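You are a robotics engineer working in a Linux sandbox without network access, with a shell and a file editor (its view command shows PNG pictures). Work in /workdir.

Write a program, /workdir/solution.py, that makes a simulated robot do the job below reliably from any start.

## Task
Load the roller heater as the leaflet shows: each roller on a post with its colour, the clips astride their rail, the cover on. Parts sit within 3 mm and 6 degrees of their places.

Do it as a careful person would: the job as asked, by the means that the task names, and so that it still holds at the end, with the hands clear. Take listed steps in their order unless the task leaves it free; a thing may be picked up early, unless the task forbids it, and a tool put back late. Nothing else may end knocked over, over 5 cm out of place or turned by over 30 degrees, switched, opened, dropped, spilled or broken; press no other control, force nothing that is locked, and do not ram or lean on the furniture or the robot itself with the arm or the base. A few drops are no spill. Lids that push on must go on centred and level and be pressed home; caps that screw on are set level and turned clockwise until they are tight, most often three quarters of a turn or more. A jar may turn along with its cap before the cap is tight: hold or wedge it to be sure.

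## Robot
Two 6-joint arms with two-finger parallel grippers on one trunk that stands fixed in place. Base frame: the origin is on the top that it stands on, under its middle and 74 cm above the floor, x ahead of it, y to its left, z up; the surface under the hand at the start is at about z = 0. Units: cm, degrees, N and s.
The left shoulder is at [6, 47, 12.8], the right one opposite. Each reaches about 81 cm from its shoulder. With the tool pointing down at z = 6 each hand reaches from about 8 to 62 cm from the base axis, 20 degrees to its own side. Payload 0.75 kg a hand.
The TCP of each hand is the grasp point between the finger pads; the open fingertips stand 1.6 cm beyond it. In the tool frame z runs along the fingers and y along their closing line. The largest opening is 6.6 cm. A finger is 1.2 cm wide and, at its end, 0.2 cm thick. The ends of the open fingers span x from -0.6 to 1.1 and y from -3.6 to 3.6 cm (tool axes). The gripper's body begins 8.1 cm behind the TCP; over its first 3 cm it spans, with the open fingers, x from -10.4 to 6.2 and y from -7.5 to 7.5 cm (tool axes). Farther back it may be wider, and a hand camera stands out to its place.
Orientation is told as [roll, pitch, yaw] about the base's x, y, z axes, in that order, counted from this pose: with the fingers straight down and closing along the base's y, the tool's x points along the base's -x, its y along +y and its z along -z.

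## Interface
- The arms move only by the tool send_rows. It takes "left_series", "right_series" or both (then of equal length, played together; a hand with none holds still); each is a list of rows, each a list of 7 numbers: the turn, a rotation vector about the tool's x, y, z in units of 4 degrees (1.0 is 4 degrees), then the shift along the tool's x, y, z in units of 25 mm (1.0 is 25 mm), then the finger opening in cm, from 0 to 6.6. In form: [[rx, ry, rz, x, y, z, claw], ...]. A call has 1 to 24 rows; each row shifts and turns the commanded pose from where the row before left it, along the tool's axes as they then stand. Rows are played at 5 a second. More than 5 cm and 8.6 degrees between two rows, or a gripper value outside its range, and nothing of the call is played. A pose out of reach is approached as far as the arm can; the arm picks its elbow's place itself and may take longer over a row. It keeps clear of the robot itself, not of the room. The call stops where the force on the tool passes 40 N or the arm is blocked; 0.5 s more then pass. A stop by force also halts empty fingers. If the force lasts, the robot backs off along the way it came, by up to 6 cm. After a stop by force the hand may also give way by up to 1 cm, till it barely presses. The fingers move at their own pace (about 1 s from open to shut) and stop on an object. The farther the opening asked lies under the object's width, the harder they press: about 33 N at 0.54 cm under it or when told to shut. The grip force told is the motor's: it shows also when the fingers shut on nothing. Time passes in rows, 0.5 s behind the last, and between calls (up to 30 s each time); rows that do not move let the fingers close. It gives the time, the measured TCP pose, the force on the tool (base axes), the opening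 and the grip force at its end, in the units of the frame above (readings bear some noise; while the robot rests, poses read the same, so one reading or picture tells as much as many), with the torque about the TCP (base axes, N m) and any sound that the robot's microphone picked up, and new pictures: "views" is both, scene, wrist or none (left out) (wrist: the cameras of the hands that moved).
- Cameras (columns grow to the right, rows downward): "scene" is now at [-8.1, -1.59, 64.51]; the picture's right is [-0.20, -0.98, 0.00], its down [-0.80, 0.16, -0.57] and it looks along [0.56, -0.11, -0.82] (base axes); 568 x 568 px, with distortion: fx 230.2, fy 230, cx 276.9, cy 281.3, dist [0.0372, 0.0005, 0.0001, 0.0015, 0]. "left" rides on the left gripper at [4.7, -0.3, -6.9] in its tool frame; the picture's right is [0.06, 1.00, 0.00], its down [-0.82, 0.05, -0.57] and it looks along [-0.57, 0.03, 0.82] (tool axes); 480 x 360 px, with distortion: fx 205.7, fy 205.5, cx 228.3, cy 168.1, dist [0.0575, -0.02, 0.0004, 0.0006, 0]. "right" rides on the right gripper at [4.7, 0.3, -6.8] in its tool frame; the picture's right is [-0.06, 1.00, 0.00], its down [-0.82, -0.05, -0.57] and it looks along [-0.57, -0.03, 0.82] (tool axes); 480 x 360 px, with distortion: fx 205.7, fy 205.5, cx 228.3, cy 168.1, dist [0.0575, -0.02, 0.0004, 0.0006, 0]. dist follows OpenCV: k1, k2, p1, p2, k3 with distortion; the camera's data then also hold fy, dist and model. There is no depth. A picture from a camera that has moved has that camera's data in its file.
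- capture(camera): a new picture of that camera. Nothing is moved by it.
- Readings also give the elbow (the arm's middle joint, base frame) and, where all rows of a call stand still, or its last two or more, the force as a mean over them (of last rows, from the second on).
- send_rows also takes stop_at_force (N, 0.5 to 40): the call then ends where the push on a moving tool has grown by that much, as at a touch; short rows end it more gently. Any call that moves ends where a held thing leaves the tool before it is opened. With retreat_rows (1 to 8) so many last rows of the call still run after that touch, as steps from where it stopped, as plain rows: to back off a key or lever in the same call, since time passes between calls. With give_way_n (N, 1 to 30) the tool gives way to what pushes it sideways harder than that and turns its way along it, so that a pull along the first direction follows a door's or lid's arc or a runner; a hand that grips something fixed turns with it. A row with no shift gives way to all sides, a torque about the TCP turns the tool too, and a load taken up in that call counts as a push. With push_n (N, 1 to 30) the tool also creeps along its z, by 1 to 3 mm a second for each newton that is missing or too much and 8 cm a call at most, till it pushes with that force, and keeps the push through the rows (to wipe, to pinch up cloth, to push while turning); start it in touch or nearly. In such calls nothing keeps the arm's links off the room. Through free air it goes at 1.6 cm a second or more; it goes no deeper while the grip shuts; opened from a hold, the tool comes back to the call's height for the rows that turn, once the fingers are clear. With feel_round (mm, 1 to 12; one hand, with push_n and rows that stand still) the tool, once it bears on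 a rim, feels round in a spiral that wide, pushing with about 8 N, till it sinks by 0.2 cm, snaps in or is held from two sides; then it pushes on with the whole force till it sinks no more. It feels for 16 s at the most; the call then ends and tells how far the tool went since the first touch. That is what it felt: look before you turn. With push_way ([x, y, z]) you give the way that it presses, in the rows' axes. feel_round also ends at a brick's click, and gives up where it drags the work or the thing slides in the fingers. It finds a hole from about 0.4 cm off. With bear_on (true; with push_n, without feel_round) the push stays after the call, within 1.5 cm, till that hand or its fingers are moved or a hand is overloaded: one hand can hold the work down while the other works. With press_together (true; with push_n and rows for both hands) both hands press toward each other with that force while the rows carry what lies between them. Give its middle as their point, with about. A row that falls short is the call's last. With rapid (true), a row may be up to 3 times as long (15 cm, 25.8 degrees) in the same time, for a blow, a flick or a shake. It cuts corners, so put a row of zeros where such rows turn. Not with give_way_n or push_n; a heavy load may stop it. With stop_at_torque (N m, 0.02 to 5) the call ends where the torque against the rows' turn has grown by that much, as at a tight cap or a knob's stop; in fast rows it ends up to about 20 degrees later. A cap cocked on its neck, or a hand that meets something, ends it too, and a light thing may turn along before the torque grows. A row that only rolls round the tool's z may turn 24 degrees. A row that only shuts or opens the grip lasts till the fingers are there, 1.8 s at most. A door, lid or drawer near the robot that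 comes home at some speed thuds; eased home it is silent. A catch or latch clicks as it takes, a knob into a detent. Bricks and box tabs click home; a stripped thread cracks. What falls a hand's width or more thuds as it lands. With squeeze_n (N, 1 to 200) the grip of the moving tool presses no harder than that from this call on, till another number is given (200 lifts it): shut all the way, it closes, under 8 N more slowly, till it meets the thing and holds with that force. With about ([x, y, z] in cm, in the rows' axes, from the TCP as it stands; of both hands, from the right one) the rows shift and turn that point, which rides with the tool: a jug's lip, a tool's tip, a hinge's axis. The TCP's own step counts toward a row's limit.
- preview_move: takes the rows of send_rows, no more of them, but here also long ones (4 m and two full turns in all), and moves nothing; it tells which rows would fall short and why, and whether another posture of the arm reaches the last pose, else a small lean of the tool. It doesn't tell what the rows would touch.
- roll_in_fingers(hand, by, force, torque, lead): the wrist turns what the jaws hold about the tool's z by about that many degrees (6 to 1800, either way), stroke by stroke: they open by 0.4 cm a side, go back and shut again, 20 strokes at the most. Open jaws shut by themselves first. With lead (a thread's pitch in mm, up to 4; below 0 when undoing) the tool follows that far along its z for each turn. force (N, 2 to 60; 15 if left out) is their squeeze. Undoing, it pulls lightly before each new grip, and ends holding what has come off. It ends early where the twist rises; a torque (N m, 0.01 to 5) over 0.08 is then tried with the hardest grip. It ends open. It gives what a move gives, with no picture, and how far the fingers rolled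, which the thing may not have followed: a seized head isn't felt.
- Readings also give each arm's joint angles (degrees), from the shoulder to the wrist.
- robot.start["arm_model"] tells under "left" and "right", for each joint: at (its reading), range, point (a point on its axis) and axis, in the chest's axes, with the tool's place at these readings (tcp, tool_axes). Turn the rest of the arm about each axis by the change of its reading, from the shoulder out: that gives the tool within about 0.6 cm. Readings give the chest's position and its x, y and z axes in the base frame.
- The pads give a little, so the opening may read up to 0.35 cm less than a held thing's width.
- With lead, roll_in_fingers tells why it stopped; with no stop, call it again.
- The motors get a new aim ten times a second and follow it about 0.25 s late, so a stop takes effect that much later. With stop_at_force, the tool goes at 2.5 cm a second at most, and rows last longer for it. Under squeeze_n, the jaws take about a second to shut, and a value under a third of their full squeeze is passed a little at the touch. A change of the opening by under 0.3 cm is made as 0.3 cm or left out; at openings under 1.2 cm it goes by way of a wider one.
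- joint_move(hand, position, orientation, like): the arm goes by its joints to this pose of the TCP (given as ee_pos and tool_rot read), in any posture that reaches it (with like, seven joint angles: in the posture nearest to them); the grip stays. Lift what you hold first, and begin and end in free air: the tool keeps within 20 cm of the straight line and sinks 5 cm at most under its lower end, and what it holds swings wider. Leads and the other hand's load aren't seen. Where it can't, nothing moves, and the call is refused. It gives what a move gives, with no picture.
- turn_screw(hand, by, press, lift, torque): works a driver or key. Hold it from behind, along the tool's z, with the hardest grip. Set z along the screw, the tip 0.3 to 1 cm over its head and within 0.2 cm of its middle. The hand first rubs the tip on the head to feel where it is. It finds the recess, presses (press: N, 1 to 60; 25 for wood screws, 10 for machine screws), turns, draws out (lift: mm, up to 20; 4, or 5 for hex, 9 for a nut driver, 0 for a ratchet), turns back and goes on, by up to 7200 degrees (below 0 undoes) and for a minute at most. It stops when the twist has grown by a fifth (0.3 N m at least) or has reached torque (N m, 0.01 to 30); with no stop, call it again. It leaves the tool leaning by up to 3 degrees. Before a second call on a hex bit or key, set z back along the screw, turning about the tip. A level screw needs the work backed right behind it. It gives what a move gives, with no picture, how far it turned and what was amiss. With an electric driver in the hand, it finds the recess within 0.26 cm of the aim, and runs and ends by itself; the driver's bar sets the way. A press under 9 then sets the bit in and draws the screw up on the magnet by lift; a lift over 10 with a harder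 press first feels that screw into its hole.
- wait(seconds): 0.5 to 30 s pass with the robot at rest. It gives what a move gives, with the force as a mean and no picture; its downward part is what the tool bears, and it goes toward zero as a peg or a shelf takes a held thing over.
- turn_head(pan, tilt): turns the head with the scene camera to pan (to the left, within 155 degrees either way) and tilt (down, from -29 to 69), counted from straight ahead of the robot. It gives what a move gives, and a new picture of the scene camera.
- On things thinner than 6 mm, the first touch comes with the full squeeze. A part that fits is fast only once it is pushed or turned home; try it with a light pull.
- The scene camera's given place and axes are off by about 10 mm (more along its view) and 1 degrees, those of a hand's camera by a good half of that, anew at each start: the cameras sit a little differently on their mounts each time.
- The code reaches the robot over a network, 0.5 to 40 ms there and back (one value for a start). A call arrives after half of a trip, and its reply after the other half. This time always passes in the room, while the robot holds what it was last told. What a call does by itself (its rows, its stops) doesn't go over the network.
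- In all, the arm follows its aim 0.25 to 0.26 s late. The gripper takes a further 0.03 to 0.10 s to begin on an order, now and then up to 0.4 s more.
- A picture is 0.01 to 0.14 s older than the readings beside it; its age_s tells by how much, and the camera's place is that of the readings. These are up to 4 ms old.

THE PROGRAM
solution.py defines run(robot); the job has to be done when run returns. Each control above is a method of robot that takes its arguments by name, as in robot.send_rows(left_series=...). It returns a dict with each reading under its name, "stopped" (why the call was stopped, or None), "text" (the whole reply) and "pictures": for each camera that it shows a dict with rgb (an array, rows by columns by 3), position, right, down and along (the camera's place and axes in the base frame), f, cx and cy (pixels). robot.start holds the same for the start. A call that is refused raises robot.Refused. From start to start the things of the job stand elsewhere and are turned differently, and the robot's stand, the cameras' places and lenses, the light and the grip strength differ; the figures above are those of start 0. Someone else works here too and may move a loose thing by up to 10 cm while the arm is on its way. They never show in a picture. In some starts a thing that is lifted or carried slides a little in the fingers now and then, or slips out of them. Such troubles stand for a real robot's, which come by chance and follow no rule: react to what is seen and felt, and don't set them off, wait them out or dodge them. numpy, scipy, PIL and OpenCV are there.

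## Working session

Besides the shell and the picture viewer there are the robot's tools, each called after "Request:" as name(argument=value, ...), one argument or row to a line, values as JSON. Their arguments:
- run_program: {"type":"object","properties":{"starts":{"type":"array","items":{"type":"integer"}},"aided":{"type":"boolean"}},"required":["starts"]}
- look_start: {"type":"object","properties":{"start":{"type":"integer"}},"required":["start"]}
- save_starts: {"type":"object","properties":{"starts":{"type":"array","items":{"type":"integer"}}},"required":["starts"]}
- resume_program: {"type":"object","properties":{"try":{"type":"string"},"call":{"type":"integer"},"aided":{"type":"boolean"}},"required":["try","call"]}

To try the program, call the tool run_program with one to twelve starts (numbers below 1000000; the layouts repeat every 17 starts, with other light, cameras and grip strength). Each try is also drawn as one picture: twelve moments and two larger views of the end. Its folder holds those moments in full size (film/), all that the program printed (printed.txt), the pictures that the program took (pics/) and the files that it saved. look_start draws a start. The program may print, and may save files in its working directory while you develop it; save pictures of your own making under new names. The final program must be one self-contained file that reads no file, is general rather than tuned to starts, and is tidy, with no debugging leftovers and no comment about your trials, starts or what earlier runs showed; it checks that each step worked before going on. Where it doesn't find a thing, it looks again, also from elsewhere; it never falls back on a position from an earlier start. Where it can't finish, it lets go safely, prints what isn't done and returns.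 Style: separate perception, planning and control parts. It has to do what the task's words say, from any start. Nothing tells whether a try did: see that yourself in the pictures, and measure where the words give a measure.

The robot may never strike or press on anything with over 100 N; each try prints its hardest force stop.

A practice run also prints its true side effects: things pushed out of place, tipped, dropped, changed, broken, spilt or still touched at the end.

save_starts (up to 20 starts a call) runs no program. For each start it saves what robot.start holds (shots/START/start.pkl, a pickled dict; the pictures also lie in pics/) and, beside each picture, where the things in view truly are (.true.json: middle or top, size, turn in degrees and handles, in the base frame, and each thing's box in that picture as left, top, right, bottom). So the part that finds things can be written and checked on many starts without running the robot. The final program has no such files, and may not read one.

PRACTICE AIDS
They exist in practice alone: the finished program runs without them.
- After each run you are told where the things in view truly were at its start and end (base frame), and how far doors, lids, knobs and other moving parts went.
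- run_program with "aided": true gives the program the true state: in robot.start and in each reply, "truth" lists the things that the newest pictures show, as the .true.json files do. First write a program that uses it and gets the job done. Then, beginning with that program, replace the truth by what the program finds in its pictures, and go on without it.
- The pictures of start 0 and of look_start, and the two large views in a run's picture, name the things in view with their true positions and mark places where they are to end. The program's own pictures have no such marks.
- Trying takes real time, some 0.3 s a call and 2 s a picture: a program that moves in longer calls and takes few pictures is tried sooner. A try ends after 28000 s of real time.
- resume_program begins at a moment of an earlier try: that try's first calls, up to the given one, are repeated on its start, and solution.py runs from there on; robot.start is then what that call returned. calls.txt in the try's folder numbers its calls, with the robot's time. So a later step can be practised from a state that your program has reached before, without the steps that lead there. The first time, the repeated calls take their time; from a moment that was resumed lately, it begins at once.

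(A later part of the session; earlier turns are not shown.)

```bash
cd /workdir && ls -la . src dev tmp runs && cat src/10_geometry.py src/20_shape.py
```

```text
.:
total 44
drwxr-xr-x  9 agent agent 4096 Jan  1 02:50 .
drwxr-xr-x 22 root  root  4096 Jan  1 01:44 ..
drwxr-xr-x  2 agent agent 4096 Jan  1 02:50 dev
drwxr-xr-x  2 agent agent 4096 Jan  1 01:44 pics
drwxr-xr-x 16 agent agent 4096 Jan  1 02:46 runs
drwxr-xr-x 19 agent agent 4096 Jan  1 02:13 shots
-rw-r--r--  1 agent agent 4920 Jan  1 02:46 solution.py
drwxr-xr-x  2 agent agent 4096 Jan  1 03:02 src
drwxr-xr-x  3 agent agent 4096 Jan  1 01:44 start0
drwxr-xr-x  2 agent agent 4096 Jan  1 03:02 tmp

dev:
total 44
drwxr-xr-x 2 agent agent 4096 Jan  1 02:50 .
drwxr-xr-x 9 agent agent 4096 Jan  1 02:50 ..
-rw-r--r-- 1 agent agent  975 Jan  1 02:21 cam.py
-rw-r--r-- 1 agent agent  805 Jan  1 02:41 e7.py
-rw-r--r-- 1 agent agent  721 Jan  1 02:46 e8.py
-rw-r--r-- 1 agent agent 6195 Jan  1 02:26 fit0.py
-rw-r--r-- 1 agent agent 3564 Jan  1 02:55 load.py
-rw-r--r-- 1 agent agent  571 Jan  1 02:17 mont.py
-rw-r--r-- 1 agent agent 4199 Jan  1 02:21 xlib.py

runs:
total 64
drwxr-xr-x 16 agent agent 4096 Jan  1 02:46 .
drwxr-xr-x  9 agent agent 4096 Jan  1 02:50 ..
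drwxr-xr-x  3 agent agent 4096 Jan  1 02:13 002_start1
drwxr-xr-x  4 agent agent 4096 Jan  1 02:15 003_start0
drwxr-xr-x  4 agent agent 4096 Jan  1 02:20 004_start15
drwxr-xr-x  4 agent agent 4096 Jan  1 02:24 005_start1
drwxr-xr-x  4 agent agent 4096 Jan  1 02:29 006_start0
drwxr-xr-x  4 agent agent 4096 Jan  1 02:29 006_start13
drwxr-xr-x  4 agent agent 4096 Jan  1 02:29 006_start2
drwxr-xr-x  4 agent agent 4096 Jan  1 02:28 006_start4
drwxr-xr-x  4 agent agent 4096 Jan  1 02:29 006_start7
drwxr-xr-x  4 agent agent 4096 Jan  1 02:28 006_start9
drwxr-xr-x  4 agent agent 4096 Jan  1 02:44 007_start3
drwxr-xr-x  4 agent agent 4096 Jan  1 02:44 007_start5
drwxr-xr-x  4 agent agent 4096 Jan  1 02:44 007_start6
drwxr-xr-x  4 agent agent 4096 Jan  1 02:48 008_start3

src:
total 56
drwxr-xr-x 2 agent agent 4096 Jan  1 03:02 .
drwxr-xr-x 9 agent agent 4096 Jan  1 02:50 ..
-rw-r--r-- 1 agent agent 5026 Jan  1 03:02 10_geometry.py
-rw-r--r-- 1 agent agent 5443 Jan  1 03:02 20_shape.py
-rw-r--r-- 1 agent agent 7621 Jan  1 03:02 30_things.py
-rw-r--r-- 1 agent agent 8558 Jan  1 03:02 40_view.py
-rw-r--r-- 1 agent agent 2200 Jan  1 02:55 45_search.py
-rw-r--r-- 1 agent agent 3847 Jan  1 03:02 50_find.py
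-rw-r--r-- 1 agent agent 3150 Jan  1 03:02 55_calib.py

tmp:
total 12524
drwxr-xr-x 2 agent agent    4096 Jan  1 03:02 .
drwxr-xr-x 9 agent agent    4096 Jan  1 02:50 ..
-rw-r--r-- 1 agent agent 2281668 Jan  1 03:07 a.png
-rw-r--r-- 1 agent agent 1372048 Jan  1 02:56 b.png
-rw-r--r-- 1 agent agent    3509 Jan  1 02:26 ba.pkl
-rw-r--r-- 1 agent agent    3203 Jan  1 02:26 ba.py
-rw-r--r-- 1 agent agent    1271 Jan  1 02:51 c1.py
-rw-r--r-- 1 agent agent    2586 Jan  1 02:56 clip.py
-rw-r--r-- 1 agent agent    1011 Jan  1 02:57 cov.py
-rw-r--r-- 1 agent agent     617 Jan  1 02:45 f1.py
-rw-r--r-- 1 agent agent    1749 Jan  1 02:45 f2.py
-rw-r--r-- 1 agent agent     324 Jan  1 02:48 f3.py
-rw-r--r-- 1 agent agent    1927 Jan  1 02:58 f4.py
-rw-r--r-- 1 agent agent    5819 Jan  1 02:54 fing.pkl
-rw-r--r-- 1 agent agent    1776 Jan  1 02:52 fing.py
-rw-r--r-- 1 agent agent    2567 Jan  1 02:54 fing2.py
-rw-r--r-- 1 agent agent  170703 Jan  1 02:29 hid.pkl
-rw-r--r-- 1 agent agent    1841 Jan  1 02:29 k.py
-rw-r--r-- 1 agent agent    1861 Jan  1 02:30 k2.py
-rw-r--r-- 1 agent agent 3062353 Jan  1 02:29 mont0.png
-rw-r--r-- 1 agent agent 3129519 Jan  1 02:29 mont1.png
-rw-r--r-- 1 agent agent 2693014 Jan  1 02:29 mont2.png
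-rw-r--r-- 1 agent agent    1718 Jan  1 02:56 roll.py
-rw-r--r-- 1 agent agent     787 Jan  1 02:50 t1.py
-rw-r--r-- 1 agent agent    1106 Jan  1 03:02 t2.py
-rw-r--r-- 1 agent agent     378 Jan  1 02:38 v1.py
-rw-r--r-- 1 agent agent     543 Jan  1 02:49 v2.py
-rw-r--r-- 1 agent agent    1026 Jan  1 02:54 v3.py
-rw-r--r-- 1 agent agent     241 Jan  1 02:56 v4.py
-rw-r--r-- 1 agent agent     959 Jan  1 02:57 v5.py
"""Load a hot-roller heater: rollers on their posts, clips on the rail, cover on.

The file has four parts:
  geometry    poses, the arm's kinematics and the shapes of the things
  perception  finding things in pictures and fitting their edges; calibration
  planning    choosing a hand, a grasp and, where no hand reaches both ends, a stopover
  control     moving the arms, picking, seating, checking, and the job itself
Lengths are in cm and angles in degrees. A pose is a 4 x 4 matrix.
"""
import functools
import itertools

import cv2
import numpy as np
from scipy.optimize import least_squares
from scipy.spatial.transform import Rotation

# =============================================================================
# Geometry
# =============================================================================

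X, Y, Z = np.eye(3)
HANDS = ("left", "right")
SIDE = {"left": 1, "right": -1}
TOOL_DOWN = np.diag([-1.0, 1.0, -1.0])


def unit(v):
    return v / np.maximum(np.linalg.norm(v, axis=-1, keepdims=True), 1e-9)


def wrap(angle, period=360):
    return (angle + period / 2) % period - period / 2


def turn(axis, angle):
    """The rotation about axis 0, 1 or 2."""
    c, s = np.cos(np.radians(angle)), np.sin(np.radians(angle))
    i, j = (axis + 1) % 3, (axis + 2) % 3
    R = np.eye(3)
    R[i, i], R[i, j], R[j, i], R[j, j] = c, -s, s, c
    return R


def pose(R=np.eye(3), p=(0, 0, 0)):
    T = np.eye(4)
    T[:3, :3], T[:3, 3] = R, p
    return T


def upright(x, y, z=0.0, yaw=0.0):
    return pose(turn(2, yaw), (x, y, z))


def inverse(T):
    return pose(T[:3, :3].T, -T[:3, :3].T @ T[:3, 3])


def apply(T, points):
    return np.asarray(points, float) @ T[:3, :3].T + T[:3, 3]


def shifted(T, by):
    return pose(T[:3, :3], T[:3, 3] + by)


def yaw_of(T):
    return np.degrees(np.arctan2(T[1, 0], T[0, 0]))


def tilt_of(T):
    return np.degrees(np.arccos(np.clip(T[2, 2], -1, 1)))


def levelled(T):
    return upright(*T[:3, 3], yaw_of(T))


def apart(A, B):
    """The distance between two poses, seen from above."""
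    return np.linalg.norm(A[:2, 3] - B[:2, 3])


def from_twist(x):
    """A pose from a rotation vector (radians) and a shift."""
    return pose(Rotation.from_rotvec(x[:3]).as_matrix(), x[3:])


def to_twist(T):
    return np.r_[Rotation.from_matrix(T[:3, :3]).as_rotvec(), T[:3, 3]]


def adjoint(T):
    """Carries a small twist from the frame T into the frame that T is given in."""
    R = T[:3, :3]
    return np.block([[R, np.zeros((3, 3))], [np.cross(T[:3, 3], R.T).T, R]])


def spread(turns, shifts):
    """The covariance of a twist with these deviations about and along the axes."""
    return np.diag(np.r_[np.radians(turns) * np.ones(3), np.multiply(shifts, np.ones(3))] ** 2)


# ---- The arm ----------------------------------------------------------------

UPPER_ARM, FOREARM, WRIST_TO_TCP = np.array([6.0, 0.0, 30.0]), 30.0, 19.97
FLANGE = turn(1, 90)


def shoulder(hand):
    return np.array([6.0, 47.0 * SIDE[hand], 12.8])


def forward_kinematics(hand, q):
    upper = turn(2, q[0]) @ turn(1, q[1])
    fore = upper @ turn(1, q[2] - 90)
    R = fore @ turn(0, q[3]) @ turn(1, q[4]) @ turn(0, q[5]) @ FLANGE
    return pose(R, shoulder(hand) + upper @ UPPER_ARM + fore[:, 0] * FOREARM + R[:, 2] * WRIST_TO_TCP)


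def inverse_kinematics(hand, T):
    """The joint angles for one tool pose or for a stack of them; NaN where out of reach."""
    wrist = T[..., :3, 3] - T[..., :3, 2] * WRIST_TO_TCP - shoulder(hand)
    x, y, z = np.moveaxis(wrist, -1, 0)
    upper, crook = np.linalg.norm(UPPER_ARM), np.arctan2(UPPER_ARM[0], UPPER_ARM[2])
    with np.errstate(invalid="ignore"):
        bend = np.arccos((x * x + y * y + z * z - upper ** 2 - FOREARM ** 2) / (2 * upper * FOREARM))
    rise = np.arctan2(z, np.hypot(x, y)) + np.arctan2(FOREARM * np.sin(bend), upper + FOREARM * np.cos(bend))
    a1, dip = np.arctan2(y, x), bend - rise
    ahead = np.stack([np.cos(a1) * np.cos(dip), np.sin(a1) * np.cos(dip), -np.sin(dip)], -1)
    across = np.stack([-np.sin(a1), np.cos(a1), 0 * a1], -1)
    M = np.stack([ahead, across, np.cross(ahead, across)], -2) @ T[..., :3, :3] @ FLANGE.T
    return np.degrees(np.stack([a1, np.pi / 2 - crook - rise, bend + crook,
                                np.arctan2(M[..., 1, 0], -M[..., 2, 0]),
                                np.arccos(np.clip(M[..., 0, 0], -1, 1)),
                                np.arctan2(M[..., 0, 1], M[..., 0, 2])], -1))


def tool_pose(position, yaw=0.0, pitch=0.0):
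    """Fingers down, turned by yaw, then pitched so that they point away from the camera's side."""
    return pose(turn(2, yaw) @ turn(1, -pitch) @ TOOL_DOWN, position)


def read_tool_pose(reply, hand):
    R = Rotation.from_euler("xyz", reply[hand + "_tool_rot"], degrees=True).as_matrix()
    return pose(R @ TOOL_DOWN, reply[hand + "_ee_pos"])


def read_camera_pose(picture):
    u, _, vt = np.linalg.svd(np.array([picture["right"], picture["down"], picture["along"]]).T)
    return pose(u @ vt, picture["position"])


# ---- Shapes -----------------------------------------------------------------

STUFFS = ("nothing", "purple", "pink", "green", "yellow", "maroon", "dark", "white", "metal", "clear")
NOTHING, PURPLE, PINK, GREEN, YELLOW, MAROON, DARK, WHITE, METAL, CLEAR = range(len(STUFFS))
ANYTHING = tuple(range(len(STUFFS)))


class Shape:
    """Solids, which may hide each other, and points on their edges, to be matched to a picture.

    An edge point shows on the outline if the outline's normal lies between its two face
    normals. Rounding is the radius that the edge is rounded with.
    """

    def __init__(self):
        self.boxes, self.cylinders, self.edges = [], [], []

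    def edge(self, points, along, face_a, face_b, stuff, rounding=0.0, beyond=ANYTHING, side=0):
        n = len(points)
        vectors = [np.broadcast_to(np.asarray(v, float), (n, 3)) for v in (points, along, face_a, face_b)]
        allowed = np.isin(ANYTHING, beyond) & (np.array(ANYTHING) != stuff)
        self.edges.append((*vectors, np.full(n, stuff), np.full(n, rounding), np.tile(allowed, (n, 1)),
                           np.full(n, side)))

    def line(self, a, b, count, *faces_and_stuff, **more):
        a, b = np.array(a, float), np.array(b, float)
        self.edge(a + (np.arange(count)[:, None] + 0.5) / count * (b - a), unit(b - a), *faces_and_stuff, **more)

    def circle(self, centre, radius, count, face, stuff, **more):
        angle = np.arange(count) * 2 * np.pi / count
        out = np.stack([np.cos(angle), np.sin(angle), 0 * angle], 1)
        self.edge(centre + out * radius, np.cross(Z, out), out, face, stuff, **more)

    def flanks(self, x, y, z0, z1, radius, count, stuff, **more):
        for side in (-1, 1):
            self.line((x, y, z0), (x, y, z1), count, 0 * Z, 0 * Z, stuff, rounding=radius, side=side, **more)

    def cylinder(self, x, y, z0, z1, radius, stuff):
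        self.cylinders.append((x, y, z0, z1, radius, stuff))

    def box(self, centre, half, stuff, spacing=None, rounding=0.0, R=np.eye(3), beyond=ANYTHING, foot=True):
        centre, half = np.array(centre, float), np.array(half, float)
        self.boxes.append((centre, half, R, stuff))
        for i, sign_a, sign_b in itertools.product(range(3), (-1, 1), (-1, 1)) if spacing else ():
            j, k = (i + 1) % 3, (i + 2) % 3
            a, b = sign_a * R[:, j], sign_b * R[:, k]
            below = min(a[2], b[2]) < -0.99
            if foot or not below:
                round_by = 0.0 if below else rounding
                middle = centre + a * (half[j] - round_by) + b * (half[k] - round_by)
                reach = R[:, i] * (half[i] - rounding)
                self.line(middle - reach, middle + reach, int(np.ceil(2 * half[i] / spacing)), a, b, stuff,
                          rounding=round_by, beyond=beyond)

    def finish(self):
        (self.points, self.along, self.face_a, self.face_b, self.stuff, self.rounding, self.allowed,
         self.side) = (np.concatenate(column) for column in zip(*self.edges))
        self.edges_only = not self.boxes and not self.cylinders
        self.boxes = [np.array(column) for column in zip(*self.boxes)]
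        self.cylinders = np.array(self.cylinders).reshape(-1, 6).T
        self.middle = (self.points.min(0) + self.points.max(0)) / 2
        self.radius = 1.15 * np.linalg.norm(self.points - self.middle, axis=1).max()
        return self

    def outline(self, eye):
        """The edge points as seen from eye, their outward normals, and which may be on the outline."""
        normal = unit(np.cross(self.along, self.points - eye))
        outward = np.sign((normal * (self.face_a + self.face_b)).sum(1))
        normal *= np.where(self.side, self.side, outward)[:, None]
        shows = ((normal * self.face_a).sum(1) > -0.02) & ((normal * self.face_b).sum(1) > -0.02)
        return self.points + normal * self.rounding[:, None], normal, shows

    def cast(self, eye, through):
        """How far each ray from eye through a point goes, and the stuff that it meets."""
        rays = unit(through - eye)
        enter, leave = [np.full((len(rays), 1), 1e6)], [np.full((len(rays), 1), 2e6)]
        stuffs = [[NOTHING]]
        with np.errstate(all="ignore"):
            if self.boxes:
                centre, half, R, stuff = self.boxes
                origin = np.einsum("bi,bij->bj", eye - centre, R)
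                slope = 1 / (rays @ R.transpose(1, 0, 2).reshape(3, -1)).reshape(len(rays), -1, 3)
                middle, span = -origin * slope, half * np.abs(slope)
                enter.append((middle - span).max(2))
                leave.append((middle + span).min(2))
                stuffs.append(stuff)
            x, y, z0, z1, radius, stuff = self.cylinders
            origin = np.stack([eye[0] - x, eye[1] - y])
            a, b = (rays[:, :2] ** 2).sum(1, keepdims=True), rays[:, :2] @ origin
            root = np.sqrt(b * b - a * ((origin ** 2).sum(0) - radius ** 2))
            low, high = (z0 - eye[2]) / rays[:, 2:], (z1 - eye[2]) / rays[:, 2:]
            enter.append(np.maximum((-b - root) / a, np.minimum(low, high)))
            leave.append(np.minimum((-b + root) / a, np.maximum(low, high)))
            stuffs.append(stuff.astype(int))
            enter, leave = np.hstack(enter), np.hstack(leave)
            enter = np.where((enter < leave) & (enter > 0), enter, np.inf)
        return enter.min(1), np.concatenate(stuffs)[enter.argmin(1)]
```

```bash
cd /workdir && cat src/30_things.py src/40_view.py
```

```text
# ---- The things of the job --------------------------------------------------
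# Each has its origin in the middle of its foot. The heater's x points to the clip rail,
# a clip's x runs across its rail, and the cover's x runs along its handle.

RIM_TOP, DECK_TOP, RAIL_TOP, POST_TOP = 4.1, 4.8, 7.0, 9.6
RAIL_X, ROLLER_HEIGHT, COVER_TOP = 10.4, 6.2, 8.2
POST_RADIUS = {PURPLE: 1.0, PINK: 0.72, GREEN: 0.47}


def roller_shape(colour, radius):
    shape, low, high, top = Shape(), 0.53, ROLLER_HEIGHT - 0.55, ROLLER_HEIGHT
    shape.cylinder(0, 0, 0, low, 0.97 * radius, WHITE)
    shape.cylinder(0, 0, low, high, 0.98 * radius, colour)
    shape.cylinder(0, 0, high, top, radius, WHITE)
    shape.cylinder(0, 0, top, top + 0.01, 0.484 * radius, colour)
    shape.circle(top * Z, 0.484 * radius, 32, 0 * Z, colour)
    shape.circle(top * Z, radius, 28, Z, WHITE, beyond=[NOTHING])
    shape.circle(high * Z, radius, 40, 0 * Z, WHITE, beyond=[colour])
    shape.circle(low * Z, 0.98 * radius, 40, 0 * Z, colour)
    shape.flanks(0, 0, low + 0.2, high - 0.3, 0.98 * radius, 16, colour)
    return shape.finish()


def clip_shape():
    shape = Shape()

    def slab(a, b, half_thick, half_long, y=0.0):
        a, b = np.array([a[0], y, a[1]]), np.array([b[0], y, b[1]])
        along = unit(b - a)
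        shape.box((a + b) / 2, (np.linalg.norm(b - a) / 2 + 0.12, half_long, half_thick), YELLOW, spacing=0.24,
                  R=np.c_[along, Y, np.cross(along, Y)])

    slab((-0.49, 2.53), (0.49, 2.53), 0.16, 1.2)
    for s in (-1, 1):
        slab((s * 0.49, 2.53), (s * 1.06, 1.71), 0.16, 1.2)
        slab((s * 1.06, 1.71), (s * 1.06, 0.89), 0.16, 1.2)
        slab((s * 0.45, 2.63), (s * 0.8, 3.72), 0.125, 0.79)
        for y in np.linspace(-0.99, 0.99, 4):
            slab((s * 1.06, 0.89), (s * 0.57, 0.19), 0.16, 0.21, y)
    return shape.finish()


def cover_shape():
    shape = Shape()
    shape.box((0, 0, COVER_TOP + 1.0), (3.52, 0.78, 1.0), MAROON, spacing=0.21, rounding=0.21)
    shape.box((0, 0, COVER_TOP / 2), (13.3, 7.25, COVER_TOP / 2), CLEAR, spacing=0.7, rounding=0.3)
    return shape.finish()


class Kind:
    """A sort of part.

    blocks  its bulk, as (half x, half y, radius, top) of rounded prisms
    width   the opening at which the fingers hold it
    pinch   the point of the tool that goes to the height grip on the part's axis
    entry   the height over its seat at which it meets its post, rail or deck
    """

    def __init__(self, name, stuff, shape, blocks, width, pinch, grip, entry, squeeze=15):
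        self.name, self.stuff, self.shape, self.blocks = name, stuff, shape, np.array(blocks, float)
        self.width, self.pinch, self.grip, self.entry, self.squeeze = width, np.array(pinch), grip, entry, squeeze
        self.round, self.height = not self.blocks[:, :2].any(), self.blocks[:, 3].max()


def roller_kind(name, colour, radius):
    return Kind(name, colour, roller_shape(colour, radius), [(0, 0, radius, ROLLER_HEIGHT)],
                2 * radius - 0.15, (0.3, 0, 1.7), ROLLER_HEIGHT - 2.1, POST_TOP - DECK_TOP)


ROLLERS = LARGE, MEDIUM, SMALL = (roller_kind("large purple roller", PURPLE, 1.86),
                                  roller_kind("medium pink roller", PINK, 1.43),
                                  roller_kind("small green roller", GREEN, 1.15))
CLIP = Kind("clip", YELLOW, clip_shape(), [(1.27, 1.2, 0, 2.4), (0.95, 0.8, 0, 3.85)],
            1.62, (0.25, 0, 0.85), 3.8, RAIL_TOP - DECK_TOP)
COVER = Kind("cover", MAROON, cover_shape(), [(13.3, 7.3, 0, COVER_TOP), (3.5, 0.8, 0, COVER_TOP + 2)],
             1.45, (0.25, 0, 1.2), COVER_TOP + 1.0, DECK_TOP - RIM_TOP, squeeze=25)
KINDS = (*ROLLERS, CLIP, COVER)  # in the leaflet's order

# What goes where, in the heater's frame.
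SLOTS = ([(LARGE, upright(-10.2 + 5.0 * k, 3.5, DECK_TOP)) for k in range(4)]
         + [(MEDIUM, upright(-10.6 + 3.8 * k, -3.8, DECK_TOP)) for k in range(3)]
         + [(SMALL, upright(0.5 + 3.1 * k, -3.8, DECK_TOP)) for k in range(3)]
         + [(CLIP, upright(RAIL_X, -4.5 + 3.0 * k, DECK_TOP)) for k in range(4)]
         + [(COVER, upright(0, 0, RIM_TOP))])


@functools.lru_cache(maxsize=4)
def heater_shape(loaded=frozenset()):
    shape = Shape()
    shape.box((0, 0, RIM_TOP / 2), (13.5, 7.5, RIM_TOP / 2), WHITE)
    shape.box((0, 0, (RIM_TOP + DECK_TOP) / 2), (12.9, 6.9, (DECK_TOP - RIM_TOP) / 2), DARK, spacing=0.45,
              rounding=0.26, beyond=[NOTHING, WHITE])
    shape.box((RAIL_X, 0, (DECK_TOP + RAIL_TOP) / 2), (0.26, 6.1, (RAIL_TOP - DECK_TOP) / 2 - 0.02), WHITE,
              spacing=0.45, rounding=0.05, beyond=[DARK])
    for k in range(-2, 3):
        shape.box((RAIL_X, 3.02 * k, DECK_TOP + 0.4), (0.79, 0.145, 0.4), WHITE, spacing=0.2, rounding=0.05,
                  beyond=[DARK])
    for slot, (kind, seat) in enumerate(SLOTS):
        x, y, z = seat[:3, 3]
        if kind.round and slot in loaded:
            for _, _, low, high, radius, stuff in kind.shape.cylinders.T:
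                shape.cylinder(x, y, z + low, z + high, radius + 0.1, stuff)
        elif kind.round:
            ring, post = kind.blocks[0, 2] + 0.16, POST_RADIUS[kind.stuff]
            shape.cylinder(x, y, z, z + 0.02, ring, kind.stuff)
            shape.cylinder(x, y, z, POST_TOP, post + 0.03, METAL)
            shape.circle(seat[:3, 3] + 0.02 * Z, ring, 28, 0 * Z, kind.stuff, beyond=[DARK])
            shape.flanks(x, y, z + 2.5, POST_TOP - 0.7, post, 4, METAL, beyond=[DARK])
        elif kind is CLIP and slot in loaded:
            for half_x, half_y, _, top in kind.blocks:
                shape.box((x, y, z + top / 2), (half_x + 0.1, half_y + 0.1, top / 2), YELLOW)
    return shape.finish()


# ---- The hand ---------------------------------------------------------------

TIP_NEAR, TIP_FAR = np.array([0.81, 0.03, 1.78]), np.array([-0.18, 0.0, 1.69])
OUTER_EDGE, INNER_EDGE = np.array([0.188, 0.483, -1.0]), np.array([-0.369, 0.103, -1.0])


def on_finger(points, side, opening):
    return (np.asarray(points) + opening / 2 * Y) * [1, side, 1]


def finger_shape(opening):
    """The edges of both fingers that the hand's camera sees."""
    shape = Shape()
    for side in (-1, 1):
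        near, far, outer, inner = on_finger([TIP_NEAR, TIP_FAR, TIP_NEAR + 3 * OUTER_EDGE,
                                             TIP_FAR + 3.7 * INNER_EDGE], side, opening)
        shape.line(near, outer, 20, X + Z, X + Z, DARK)
        shape.line(near, far, 7, -side * Y, -side * Y, DARK)
        shape.line(far, inner, 24, -side * Y - X, -side * Y - X, DARK)
    return shape.finish()


def finger_outline(side, opening):
    """A polygon round all that one finger may hide from the hand's camera."""
    knee, root = TIP_NEAR + 3.9 * OUTER_EDGE, TIP_FAR + 10.5 * INNER_EDGE
    return on_finger([root, TIP_FAR, TIP_NEAR, knee, knee + [0.3, 14, 0], root + 14 * Y], side, opening)


def hand_points(opening):
    """Points on the fingers, the camera and the gripper's body, for clearance checks."""
    points = []
    for back, side in itertools.product((0, 0.6, 1.2, 1.8, 2.4, 3, 3.6, 4.4, 5.5, 7, 8.5), (-1, 1)):
        xs = np.linspace(TIP_FAR[0] + back * INNER_EDGE[0], TIP_NEAR[0] + back * OUTER_EDGE[0], 3)
        ys = (back * INNER_EDGE[1], 0.12 + 0.44 * back)
        points += [on_finger((x, y, 1.75 - back), side, opening) for x in xs for y in ys]
    points += list(itertools.product((3.3, 6.2), (-1.6, 1.6), (-6.0, -8.0)))
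    points += list(itertools.product((-4.0, 1.0, 6.2), (-7.5, -3.7, 0, 3.7, 7.5), (-8.1,)))
    points += list(itertools.product((-10.4,), (-3.0, 0, 3.0), (-8.1,)))
    return np.array(points)


# =============================================================================
# Perception
# =============================================================================

# Hue range and the saturation over which a colour fades in.
HUES = {PURPLE: (258, 314, 0.15, 0.4), PINK: (318, 368, 0.1, 0.3), GREEN: (135, 205, 0.15, 0.4),
        YELLOW: (28, 64, 0.42, 0.9), MAROON: (294, 366, 0.12, 0.35)}


def ramp(value, low, high):
    return np.clip((value - low) / (high - low), 0, 1)


def likeness(rgb, stuff):
    """How much each pixel of a two-dimensional array looks like that stuff."""
    if stuff == CLEAR:
        return (rgb[..., 2] - rgb[..., 1]) / 25
    if stuff not in HUES:
        return np.log(rgb.mean(-1) + 10) * (-2 if stuff == DARK else 2)
    hue, saturation, value = np.moveaxis(cv2.cvtColor(rgb, cv2.COLOR_RGB2HSV), -1, 0)
    first, last, pale, full = HUES[stuff]
    inside = (last - first) / 2 - np.abs(wrap(hue - (first + last) / 2))
    colourful = ramp(saturation * value, 4, 12) * ramp(saturation, 0.08, 0.2)
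    if stuff == YELLOW:  # wood is as yellow only where it is paler
        saturation = saturation + 0.016 * (hue - 32)
    like = ramp(inside, -3, 5) * ramp(saturation, pale, full) * colourful
    return like - np.log(rgb[..., 1] / 150 + 0.1) if stuff == MAROON else like


class View:
    """An undistorted picture, the camera's pose, and how far that pose may be off."""

    def __init__(self, picture, camera, doubt):
        height, width = picture["rgb"].shape[:2]
        self.focal = np.array([picture["f"], picture.get("fy", picture["f"])], float)
        self.centre = np.array([picture["cx"], picture["cy"]], float)
        K = np.array([[self.focal[0], 0, self.centre[0]], [0, self.focal[1], self.centre[1]], [0, 0, 1]])
        u, v = cv2.initUndistortRectifyMap(K, np.array(picture.get("dist", [0.0] * 5), float), None, K,
                                           (width, height), cv2.CV_32FC1)
        self.rgb = cv2.remap(picture["rgb"].astype(np.float32), u, v, cv2.INTER_CUBIC,
                             borderMode=cv2.BORDER_REPLICATE).clip(0, 255)
        self.blind = ((u < 1) | (v < 1) | (u > width - 2) | (v > height - 2)).astype(np.float32)
        self.camera, self.doubt, self.maps = camera, doubt, {}

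    @property
    def eye(self):
        return self.camera[:3, 3]

    def project(self, points):
        seen = apply(inverse(self.camera), points)
        return seen[..., :2] / np.maximum(seen[..., 2:], 0.05) * self.focal + self.centre

    def unproject(self, pixels, height):
        """Where the rays through these pixels meet a level plane."""
        flat = (np.asarray(pixels, float) - self.centre) / self.focal
        rays = np.concatenate([flat, np.ones_like(flat[..., :1])], -1) @ self.camera[:3, :3].T
        return self.eye + rays * (height - self.eye[2]) / np.minimum(rays[..., 2:], -1e-3)

    def sample(self, image, pixels, outside=0.0):
        pixels = np.clip(pixels, -1e4, 1e4).astype(np.float32)
        return cv2.remap(image, pixels[..., 0], pixels[..., 1], cv2.INTER_LINEAR,
                         borderMode=cv2.BORDER_CONSTANT, borderValue=outside)

    def hidden(self, pixels):
        return self.sample(self.blind, pixels, outside=1.0) > 0.01

    def map_of(self, stuff):
        if stuff not in self.maps:
            self.maps[stuff] = likeness(cv2.GaussianBlur(self.rgb, (0, 0), 0.7), stuff)
        return self.maps[stuff]

    def mask(self, outline, margin=3):
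        """Leave out what lies within this outline of points."""
        pixels = np.clip(self.project(outline), -3000, 3000).round().astype(np.int32)
        cv2.fillPoly(self.blind, [pixels], 1.0)
        cv2.polylines(self.blind, [pixels], True, 1.0, 2 * margin)


class Fit:
    """A shape matched to the edges in a view, from a guessed pose and that guess's covariance."""

    PIXEL_NOISE = 0.8

    def __init__(self, view, shape, guess, doubt, reaches=(10, 6, 4, 2.5), others=()):
        self.view, self.shape, self.pose, self.others = view, shape, guess, others
        carry = adjoint(inverse(guess) @ view.camera)
        prior = np.linalg.inv(doubt + carry @ view.doubt @ carry.T)
        for reach in reaches:
            self.find_edges(reach)
            for _ in range(4):
                miss, slope = self.misses()
                weight = 1 / (1 + (4 * miss / reach) ** 2) / self.PIXEL_NOISE ** 2
                self.information = slope.T @ (slope * weight[:, None])
                pull = slope.T @ (weight * miss) + prior @ to_twist(inverse(guess) @ self.pose)
                self.pose = self.pose @ from_twist(-np.linalg.solve(self.information + prior, pull))
        self.covariance = np.linalg.inv(self.information + prior)
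        self.support = int((np.abs(self.misses()[0]) < 1.0).sum())
        self.share = self.support / max(self.expected, 1)

    def good(self, support, share):
        return self.support >= support and self.share >= share

    def visible_edges(self):
        """The edge points that should show, with their pixels and their outward directions there."""
        view, shape = self.view, self.shape
        eye = apply(inverse(self.pose), view.eye)
        points, normals, shows = shape.outline(eye)
        pixels = view.project(apply(self.pose, points))
        index = np.flatnonzero(shows & ~view.hidden(pixels[None])[0])
        points, normals, pixels = points[index], normals[index], pixels[index]
        distance = np.linalg.norm(points - eye, axis=1)
        step = normals * (2.0 * distance / view.focal[0])[:, None]
        inner, outer = shape.cast(eye, points - step)[1], shape.cast(eye, points + step)[1]
        keep = ((inner == shape.stuff[index]) | shape.edges_only) & shape.allowed[index, outer]
        for other, place in self.others:
            into = inverse(place) @ self.pose
            for probe in (points - step, points + step):
                depth, stuff = other.cast(apply(into, eye), apply(into, probe))
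                keep &= (depth > distance) & (stuff != shape.stuff[index])
        along = unit(view.project(apply(self.pose, points + 0.01 * shape.along[index])) - pixels)
        out = along[:, ::-1] * [1, -1]
        out *= np.sign(((view.project(apply(self.pose, points + 0.01 * normals)) - pixels) * out).sum(1))[:, None]
        return index[keep], pixels[keep], out[keep]

    def find_edges(self, reach):
        """Search across each visible edge for the step where its stuff ends."""
        index, pixels, out = self.visible_edges()
        self.expected, self.index, self.found, self.out = len(index), index, pixels, out
        if not len(index):
            return
        steps = np.arange(-reach - 2.5, reach + 2.51, 0.5)
        lines = pixels[:, None] + steps[:, None] * out[:, None]
        along = (out[:, ::-1] * [1, -1])[:, None]
        profile = sum(self.view.sample(self.view.rgb, lines + k * along) for k in (-1, 0, 1)) / 3
        profile = cv2.GaussianBlur(profile, (9, 1), 1.4)
        cue = np.zeros(profile.shape[:2], np.float32)
        stuffs = self.shape.stuff[index]
        for stuff in np.unique(stuffs):
            cue[stuffs == stuff] = likeness(profile[stuffs == stuff], stuff)
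        jump = np.linalg.norm(profile[:, 2:-4] - profile[:, 4:-2], axis=2)
        drop = ramp(cue[:, :-6] - cue[:, 6:], 0.03, 0.4)
        hidden = self.view.hidden(lines)
        drop[hidden[:, :-6] | hidden[:, 6:]] = 0
        before, here, after = jump[:, :-2], jump[:, 1:-1], jump[:, 2:]
        steps = steps[4:-4]
        strength = np.where((here >= before) & (here >= after), here * drop[:, 1:-1], 0)
        best = np.arange(len(index)), (np.sqrt(strength) * np.exp(-0.5 * (steps / reach) ** 2)).argmax(1)
        offset = steps[best[1]] + 0.25 * (before - after)[best] / np.minimum((before - 2 * here + after)[best], -1e-6)
        keep = strength[best] > 2.5
        self.index, self.found, self.out = index[keep], (pixels + offset[:, None] * out)[keep], out[keep]

    def misses(self):
        """By how many pixels each edge is missed, and how that changes with a twist of the shape."""
        T = inverse(self.view.camera) @ self.pose
        points = self.shape.outline(inverse(T)[:3, 3])[0][self.index]
        seen = apply(T, points)
        flat, scaled = seen[:, :2] / seen[:, 2:], self.out * self.view.focal
        miss = ((flat * self.view.focal + self.view.centre - self.found) * self.out).sum(1)
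        pull = np.c_[scaled, -(scaled * flat).sum(1)] / seen[:, 2:] @ T[:3, :3]
        return miss, np.c_[np.cross(points, pull), pull]
```

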